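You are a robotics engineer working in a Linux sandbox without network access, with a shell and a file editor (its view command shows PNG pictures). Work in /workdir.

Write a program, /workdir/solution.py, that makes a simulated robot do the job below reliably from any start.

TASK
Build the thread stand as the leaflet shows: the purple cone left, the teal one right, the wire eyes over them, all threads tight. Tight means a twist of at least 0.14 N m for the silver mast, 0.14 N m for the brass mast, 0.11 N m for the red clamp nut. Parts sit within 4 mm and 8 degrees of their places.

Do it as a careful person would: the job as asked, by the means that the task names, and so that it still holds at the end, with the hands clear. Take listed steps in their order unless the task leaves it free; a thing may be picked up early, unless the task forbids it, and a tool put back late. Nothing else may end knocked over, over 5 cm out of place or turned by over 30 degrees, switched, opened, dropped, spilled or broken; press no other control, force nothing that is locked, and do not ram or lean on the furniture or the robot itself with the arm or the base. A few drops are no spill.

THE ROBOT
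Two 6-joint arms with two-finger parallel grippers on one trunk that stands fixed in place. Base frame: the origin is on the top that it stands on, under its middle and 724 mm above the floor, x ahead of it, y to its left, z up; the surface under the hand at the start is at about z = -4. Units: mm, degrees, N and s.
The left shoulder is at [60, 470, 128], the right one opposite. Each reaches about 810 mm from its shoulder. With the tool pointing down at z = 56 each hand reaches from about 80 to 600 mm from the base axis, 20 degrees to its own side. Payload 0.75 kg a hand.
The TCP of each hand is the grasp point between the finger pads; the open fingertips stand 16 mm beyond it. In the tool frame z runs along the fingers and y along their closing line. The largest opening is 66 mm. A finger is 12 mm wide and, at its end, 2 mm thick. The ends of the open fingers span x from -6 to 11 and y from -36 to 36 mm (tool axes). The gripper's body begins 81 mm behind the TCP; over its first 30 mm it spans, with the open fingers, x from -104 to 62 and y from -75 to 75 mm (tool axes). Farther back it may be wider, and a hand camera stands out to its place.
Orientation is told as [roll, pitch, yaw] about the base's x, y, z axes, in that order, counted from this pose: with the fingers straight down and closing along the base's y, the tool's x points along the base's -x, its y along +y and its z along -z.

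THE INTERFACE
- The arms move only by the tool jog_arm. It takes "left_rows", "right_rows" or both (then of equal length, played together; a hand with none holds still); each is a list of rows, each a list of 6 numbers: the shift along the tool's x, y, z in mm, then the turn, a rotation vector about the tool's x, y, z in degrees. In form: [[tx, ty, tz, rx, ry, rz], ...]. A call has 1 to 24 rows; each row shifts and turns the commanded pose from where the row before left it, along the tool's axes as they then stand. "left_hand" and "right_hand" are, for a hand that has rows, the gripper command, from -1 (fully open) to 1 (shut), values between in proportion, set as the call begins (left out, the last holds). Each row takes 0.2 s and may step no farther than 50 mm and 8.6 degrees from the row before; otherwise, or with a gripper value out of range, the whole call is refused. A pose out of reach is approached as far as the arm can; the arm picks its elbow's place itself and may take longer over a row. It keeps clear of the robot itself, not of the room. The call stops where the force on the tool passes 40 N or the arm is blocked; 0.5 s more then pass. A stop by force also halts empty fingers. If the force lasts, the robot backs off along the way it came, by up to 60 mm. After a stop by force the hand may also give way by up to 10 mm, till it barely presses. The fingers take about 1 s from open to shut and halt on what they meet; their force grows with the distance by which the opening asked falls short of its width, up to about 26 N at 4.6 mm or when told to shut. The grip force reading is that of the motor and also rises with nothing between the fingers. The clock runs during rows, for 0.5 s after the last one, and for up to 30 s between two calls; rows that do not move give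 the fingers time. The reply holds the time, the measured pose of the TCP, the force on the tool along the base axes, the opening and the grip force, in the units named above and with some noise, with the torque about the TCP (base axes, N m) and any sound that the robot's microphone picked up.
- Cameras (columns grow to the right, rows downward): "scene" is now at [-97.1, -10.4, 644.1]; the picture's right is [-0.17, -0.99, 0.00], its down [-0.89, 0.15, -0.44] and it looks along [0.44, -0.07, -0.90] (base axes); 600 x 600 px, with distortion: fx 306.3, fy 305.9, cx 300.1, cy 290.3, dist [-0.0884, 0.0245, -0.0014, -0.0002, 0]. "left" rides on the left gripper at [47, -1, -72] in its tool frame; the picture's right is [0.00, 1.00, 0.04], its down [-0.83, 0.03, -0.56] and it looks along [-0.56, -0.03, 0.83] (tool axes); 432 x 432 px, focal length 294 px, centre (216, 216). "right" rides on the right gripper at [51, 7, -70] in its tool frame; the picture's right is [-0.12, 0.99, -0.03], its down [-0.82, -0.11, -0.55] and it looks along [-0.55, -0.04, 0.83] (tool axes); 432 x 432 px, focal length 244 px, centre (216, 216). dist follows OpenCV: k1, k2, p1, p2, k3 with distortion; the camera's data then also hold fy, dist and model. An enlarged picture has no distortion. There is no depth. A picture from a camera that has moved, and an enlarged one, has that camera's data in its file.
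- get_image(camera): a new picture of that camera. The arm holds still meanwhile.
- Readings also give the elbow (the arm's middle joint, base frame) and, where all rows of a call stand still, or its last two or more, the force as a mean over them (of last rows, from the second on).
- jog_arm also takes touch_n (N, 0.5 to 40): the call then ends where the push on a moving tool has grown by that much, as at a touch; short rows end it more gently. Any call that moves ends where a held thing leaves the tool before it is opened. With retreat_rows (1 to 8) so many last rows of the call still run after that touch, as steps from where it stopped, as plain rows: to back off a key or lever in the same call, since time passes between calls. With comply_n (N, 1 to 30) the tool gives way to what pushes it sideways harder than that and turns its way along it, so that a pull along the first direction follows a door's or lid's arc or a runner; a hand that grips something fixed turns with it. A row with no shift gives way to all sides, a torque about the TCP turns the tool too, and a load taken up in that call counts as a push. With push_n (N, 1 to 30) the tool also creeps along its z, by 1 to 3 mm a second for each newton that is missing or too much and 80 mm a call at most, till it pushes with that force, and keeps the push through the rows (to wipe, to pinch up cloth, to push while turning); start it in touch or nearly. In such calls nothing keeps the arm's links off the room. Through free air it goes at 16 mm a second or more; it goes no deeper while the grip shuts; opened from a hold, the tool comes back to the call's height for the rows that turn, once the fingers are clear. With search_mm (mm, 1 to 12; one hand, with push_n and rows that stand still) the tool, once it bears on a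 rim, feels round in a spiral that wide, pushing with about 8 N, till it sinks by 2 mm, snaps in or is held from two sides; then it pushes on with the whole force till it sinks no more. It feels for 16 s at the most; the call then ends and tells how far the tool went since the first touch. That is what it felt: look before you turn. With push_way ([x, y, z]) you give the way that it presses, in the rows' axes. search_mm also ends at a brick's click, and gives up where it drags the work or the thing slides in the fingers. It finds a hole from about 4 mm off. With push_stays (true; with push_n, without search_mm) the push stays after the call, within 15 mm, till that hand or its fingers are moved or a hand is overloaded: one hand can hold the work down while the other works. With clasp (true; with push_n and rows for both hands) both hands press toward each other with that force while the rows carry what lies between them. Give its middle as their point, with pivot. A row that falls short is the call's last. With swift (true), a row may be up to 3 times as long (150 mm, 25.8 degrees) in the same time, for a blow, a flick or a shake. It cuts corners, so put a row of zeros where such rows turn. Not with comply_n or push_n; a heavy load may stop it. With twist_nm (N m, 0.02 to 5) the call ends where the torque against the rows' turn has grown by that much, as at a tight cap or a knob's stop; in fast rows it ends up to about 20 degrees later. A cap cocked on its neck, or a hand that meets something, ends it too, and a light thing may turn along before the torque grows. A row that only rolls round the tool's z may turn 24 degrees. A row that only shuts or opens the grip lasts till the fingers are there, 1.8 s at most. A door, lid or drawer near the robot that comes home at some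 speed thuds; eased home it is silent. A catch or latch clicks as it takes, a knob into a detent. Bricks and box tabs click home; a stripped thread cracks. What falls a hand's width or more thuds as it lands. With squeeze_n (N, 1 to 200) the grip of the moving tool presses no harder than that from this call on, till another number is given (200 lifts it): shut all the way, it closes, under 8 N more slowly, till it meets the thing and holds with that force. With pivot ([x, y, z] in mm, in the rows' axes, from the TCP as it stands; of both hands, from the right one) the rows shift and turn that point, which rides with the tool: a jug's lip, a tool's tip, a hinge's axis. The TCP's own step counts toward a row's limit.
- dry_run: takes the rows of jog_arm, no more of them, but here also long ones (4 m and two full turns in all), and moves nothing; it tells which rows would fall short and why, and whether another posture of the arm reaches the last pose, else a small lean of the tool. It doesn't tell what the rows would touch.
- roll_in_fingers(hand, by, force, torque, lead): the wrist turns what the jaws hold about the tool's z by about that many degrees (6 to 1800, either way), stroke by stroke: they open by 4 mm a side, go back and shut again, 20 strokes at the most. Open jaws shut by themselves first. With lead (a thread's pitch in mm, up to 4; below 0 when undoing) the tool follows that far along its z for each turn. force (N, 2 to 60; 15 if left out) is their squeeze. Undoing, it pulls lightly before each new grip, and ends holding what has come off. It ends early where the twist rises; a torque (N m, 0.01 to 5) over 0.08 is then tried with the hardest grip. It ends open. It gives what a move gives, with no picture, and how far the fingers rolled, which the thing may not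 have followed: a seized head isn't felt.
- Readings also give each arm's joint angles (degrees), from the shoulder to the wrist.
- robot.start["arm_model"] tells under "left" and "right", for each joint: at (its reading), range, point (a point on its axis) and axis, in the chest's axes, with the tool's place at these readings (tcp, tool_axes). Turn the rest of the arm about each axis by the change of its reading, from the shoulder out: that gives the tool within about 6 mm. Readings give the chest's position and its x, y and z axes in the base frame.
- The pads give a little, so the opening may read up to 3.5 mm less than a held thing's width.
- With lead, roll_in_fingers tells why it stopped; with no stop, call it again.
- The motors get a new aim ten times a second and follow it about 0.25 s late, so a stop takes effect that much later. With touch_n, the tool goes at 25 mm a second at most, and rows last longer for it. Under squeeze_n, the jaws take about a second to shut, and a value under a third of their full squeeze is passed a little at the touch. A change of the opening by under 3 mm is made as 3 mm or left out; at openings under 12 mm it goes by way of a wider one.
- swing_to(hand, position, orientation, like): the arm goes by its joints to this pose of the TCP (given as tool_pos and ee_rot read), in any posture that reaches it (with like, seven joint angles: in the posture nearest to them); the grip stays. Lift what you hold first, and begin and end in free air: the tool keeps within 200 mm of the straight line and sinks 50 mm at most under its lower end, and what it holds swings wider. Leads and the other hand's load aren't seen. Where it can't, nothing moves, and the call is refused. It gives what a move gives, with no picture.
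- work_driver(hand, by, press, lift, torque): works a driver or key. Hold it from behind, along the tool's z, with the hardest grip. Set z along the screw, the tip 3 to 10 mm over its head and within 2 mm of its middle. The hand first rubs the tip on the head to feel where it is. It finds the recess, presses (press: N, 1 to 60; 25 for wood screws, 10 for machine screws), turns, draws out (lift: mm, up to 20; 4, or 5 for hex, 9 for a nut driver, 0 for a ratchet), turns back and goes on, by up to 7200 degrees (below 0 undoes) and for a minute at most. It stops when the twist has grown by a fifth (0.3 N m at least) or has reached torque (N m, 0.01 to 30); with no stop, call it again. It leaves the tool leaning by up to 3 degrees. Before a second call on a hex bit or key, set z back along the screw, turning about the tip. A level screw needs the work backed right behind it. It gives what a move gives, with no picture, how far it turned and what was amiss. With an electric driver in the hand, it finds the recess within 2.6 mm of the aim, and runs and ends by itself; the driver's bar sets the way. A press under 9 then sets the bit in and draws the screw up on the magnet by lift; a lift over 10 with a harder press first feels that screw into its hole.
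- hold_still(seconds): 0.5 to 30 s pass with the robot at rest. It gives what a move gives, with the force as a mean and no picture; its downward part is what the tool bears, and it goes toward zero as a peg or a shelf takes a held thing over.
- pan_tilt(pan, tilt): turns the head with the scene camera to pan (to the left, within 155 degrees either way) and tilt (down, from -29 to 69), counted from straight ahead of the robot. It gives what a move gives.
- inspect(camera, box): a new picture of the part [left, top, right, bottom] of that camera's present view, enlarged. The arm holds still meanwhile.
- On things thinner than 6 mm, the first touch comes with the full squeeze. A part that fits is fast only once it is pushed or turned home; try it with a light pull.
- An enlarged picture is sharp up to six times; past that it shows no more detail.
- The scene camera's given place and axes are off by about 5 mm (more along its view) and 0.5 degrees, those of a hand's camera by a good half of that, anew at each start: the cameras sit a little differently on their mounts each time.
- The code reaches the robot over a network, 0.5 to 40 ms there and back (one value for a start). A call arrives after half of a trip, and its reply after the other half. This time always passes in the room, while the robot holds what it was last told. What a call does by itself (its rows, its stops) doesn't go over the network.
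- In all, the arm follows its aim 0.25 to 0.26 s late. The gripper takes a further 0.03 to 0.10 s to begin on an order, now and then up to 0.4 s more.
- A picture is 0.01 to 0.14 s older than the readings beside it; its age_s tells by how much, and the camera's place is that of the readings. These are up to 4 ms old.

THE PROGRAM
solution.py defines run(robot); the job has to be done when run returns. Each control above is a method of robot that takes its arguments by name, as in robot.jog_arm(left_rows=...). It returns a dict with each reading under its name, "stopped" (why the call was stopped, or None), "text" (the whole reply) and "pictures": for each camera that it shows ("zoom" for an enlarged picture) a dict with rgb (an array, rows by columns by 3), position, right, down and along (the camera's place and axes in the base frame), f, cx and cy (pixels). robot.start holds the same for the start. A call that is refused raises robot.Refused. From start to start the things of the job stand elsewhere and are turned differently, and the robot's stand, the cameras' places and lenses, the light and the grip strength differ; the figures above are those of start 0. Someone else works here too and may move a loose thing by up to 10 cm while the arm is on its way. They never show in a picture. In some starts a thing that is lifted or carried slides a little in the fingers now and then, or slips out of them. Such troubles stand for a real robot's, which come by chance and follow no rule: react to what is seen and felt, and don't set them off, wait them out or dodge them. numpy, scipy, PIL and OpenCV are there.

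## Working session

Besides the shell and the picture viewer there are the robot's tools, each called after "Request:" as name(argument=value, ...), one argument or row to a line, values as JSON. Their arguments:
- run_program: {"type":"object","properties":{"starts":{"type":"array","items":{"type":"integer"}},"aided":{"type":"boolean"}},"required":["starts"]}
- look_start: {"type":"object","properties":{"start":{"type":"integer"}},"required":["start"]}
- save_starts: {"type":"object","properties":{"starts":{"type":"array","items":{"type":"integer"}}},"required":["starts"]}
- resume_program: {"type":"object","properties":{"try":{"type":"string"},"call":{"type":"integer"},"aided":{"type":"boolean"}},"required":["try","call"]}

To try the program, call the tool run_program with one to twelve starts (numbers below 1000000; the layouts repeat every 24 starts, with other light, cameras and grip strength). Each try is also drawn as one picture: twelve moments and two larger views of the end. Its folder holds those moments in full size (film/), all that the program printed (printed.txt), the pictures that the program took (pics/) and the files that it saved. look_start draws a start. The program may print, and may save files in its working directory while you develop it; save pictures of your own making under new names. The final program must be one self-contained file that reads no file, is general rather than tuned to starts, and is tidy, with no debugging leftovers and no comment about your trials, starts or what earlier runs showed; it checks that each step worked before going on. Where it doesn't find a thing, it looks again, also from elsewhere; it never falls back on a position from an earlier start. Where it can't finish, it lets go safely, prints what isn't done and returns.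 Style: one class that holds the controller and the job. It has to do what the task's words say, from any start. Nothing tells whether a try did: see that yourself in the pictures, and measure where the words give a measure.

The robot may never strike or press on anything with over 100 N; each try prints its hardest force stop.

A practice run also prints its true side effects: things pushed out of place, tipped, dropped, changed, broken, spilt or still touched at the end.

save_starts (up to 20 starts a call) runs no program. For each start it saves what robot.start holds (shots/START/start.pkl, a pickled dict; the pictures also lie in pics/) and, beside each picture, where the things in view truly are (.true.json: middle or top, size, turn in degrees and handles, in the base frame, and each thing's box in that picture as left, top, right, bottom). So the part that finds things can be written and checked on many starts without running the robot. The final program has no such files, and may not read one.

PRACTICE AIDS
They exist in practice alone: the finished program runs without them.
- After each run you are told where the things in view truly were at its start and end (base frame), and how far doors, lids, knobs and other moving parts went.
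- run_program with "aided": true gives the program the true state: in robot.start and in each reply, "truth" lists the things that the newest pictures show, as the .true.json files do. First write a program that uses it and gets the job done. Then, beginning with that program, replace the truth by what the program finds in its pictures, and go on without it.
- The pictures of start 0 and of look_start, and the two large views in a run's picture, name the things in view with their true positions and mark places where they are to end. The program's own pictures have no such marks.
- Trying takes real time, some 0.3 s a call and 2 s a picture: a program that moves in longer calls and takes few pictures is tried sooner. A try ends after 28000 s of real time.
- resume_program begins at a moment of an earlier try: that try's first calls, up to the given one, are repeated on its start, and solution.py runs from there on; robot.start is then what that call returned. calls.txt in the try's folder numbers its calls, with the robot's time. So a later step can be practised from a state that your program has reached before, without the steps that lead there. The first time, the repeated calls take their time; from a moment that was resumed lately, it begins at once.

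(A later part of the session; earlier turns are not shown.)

View /tmp/ends.png

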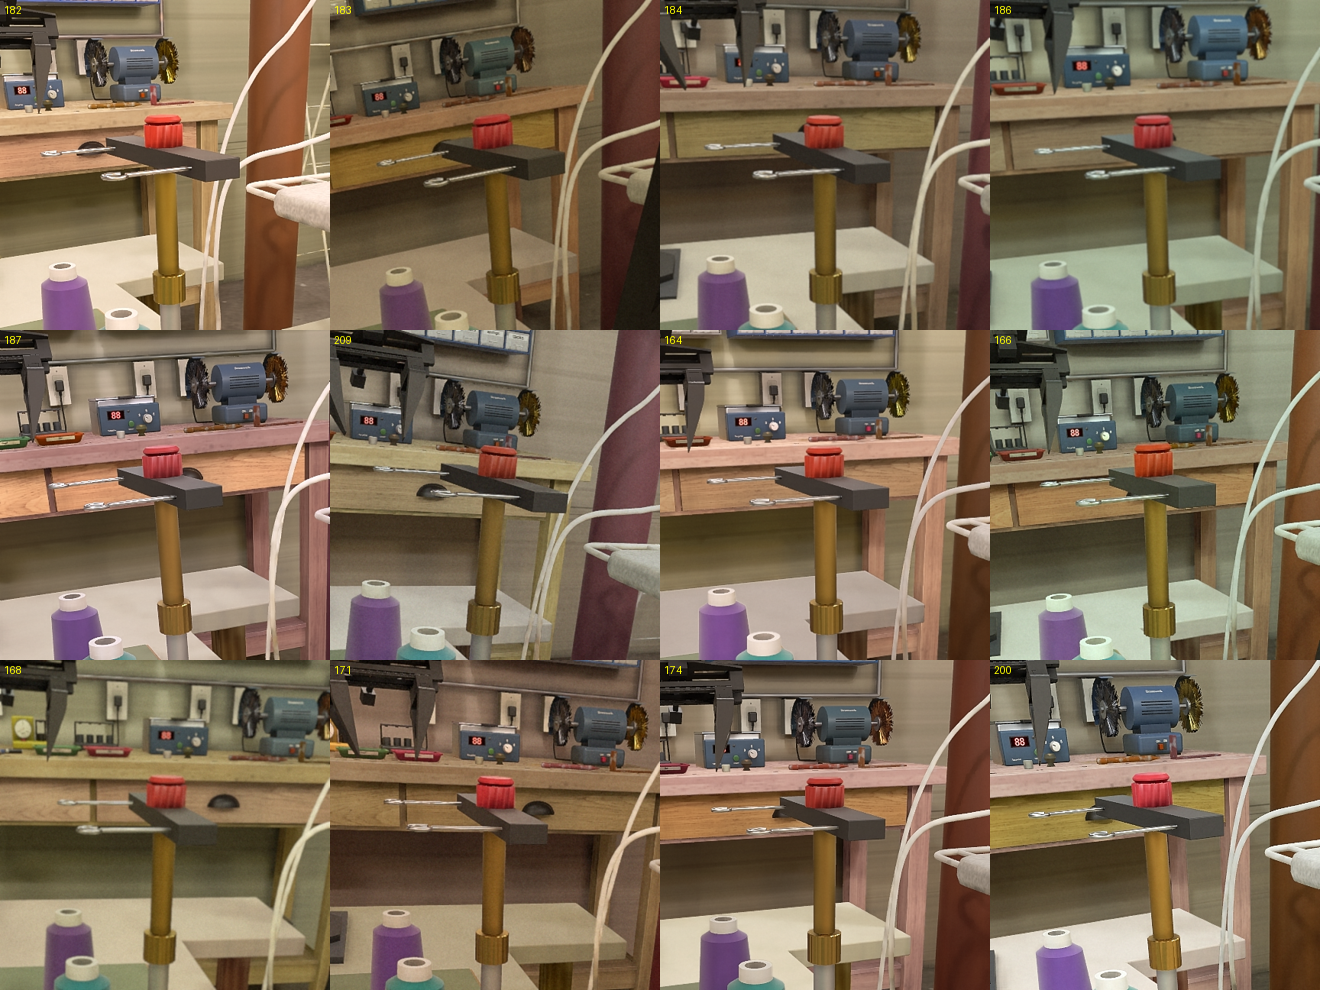

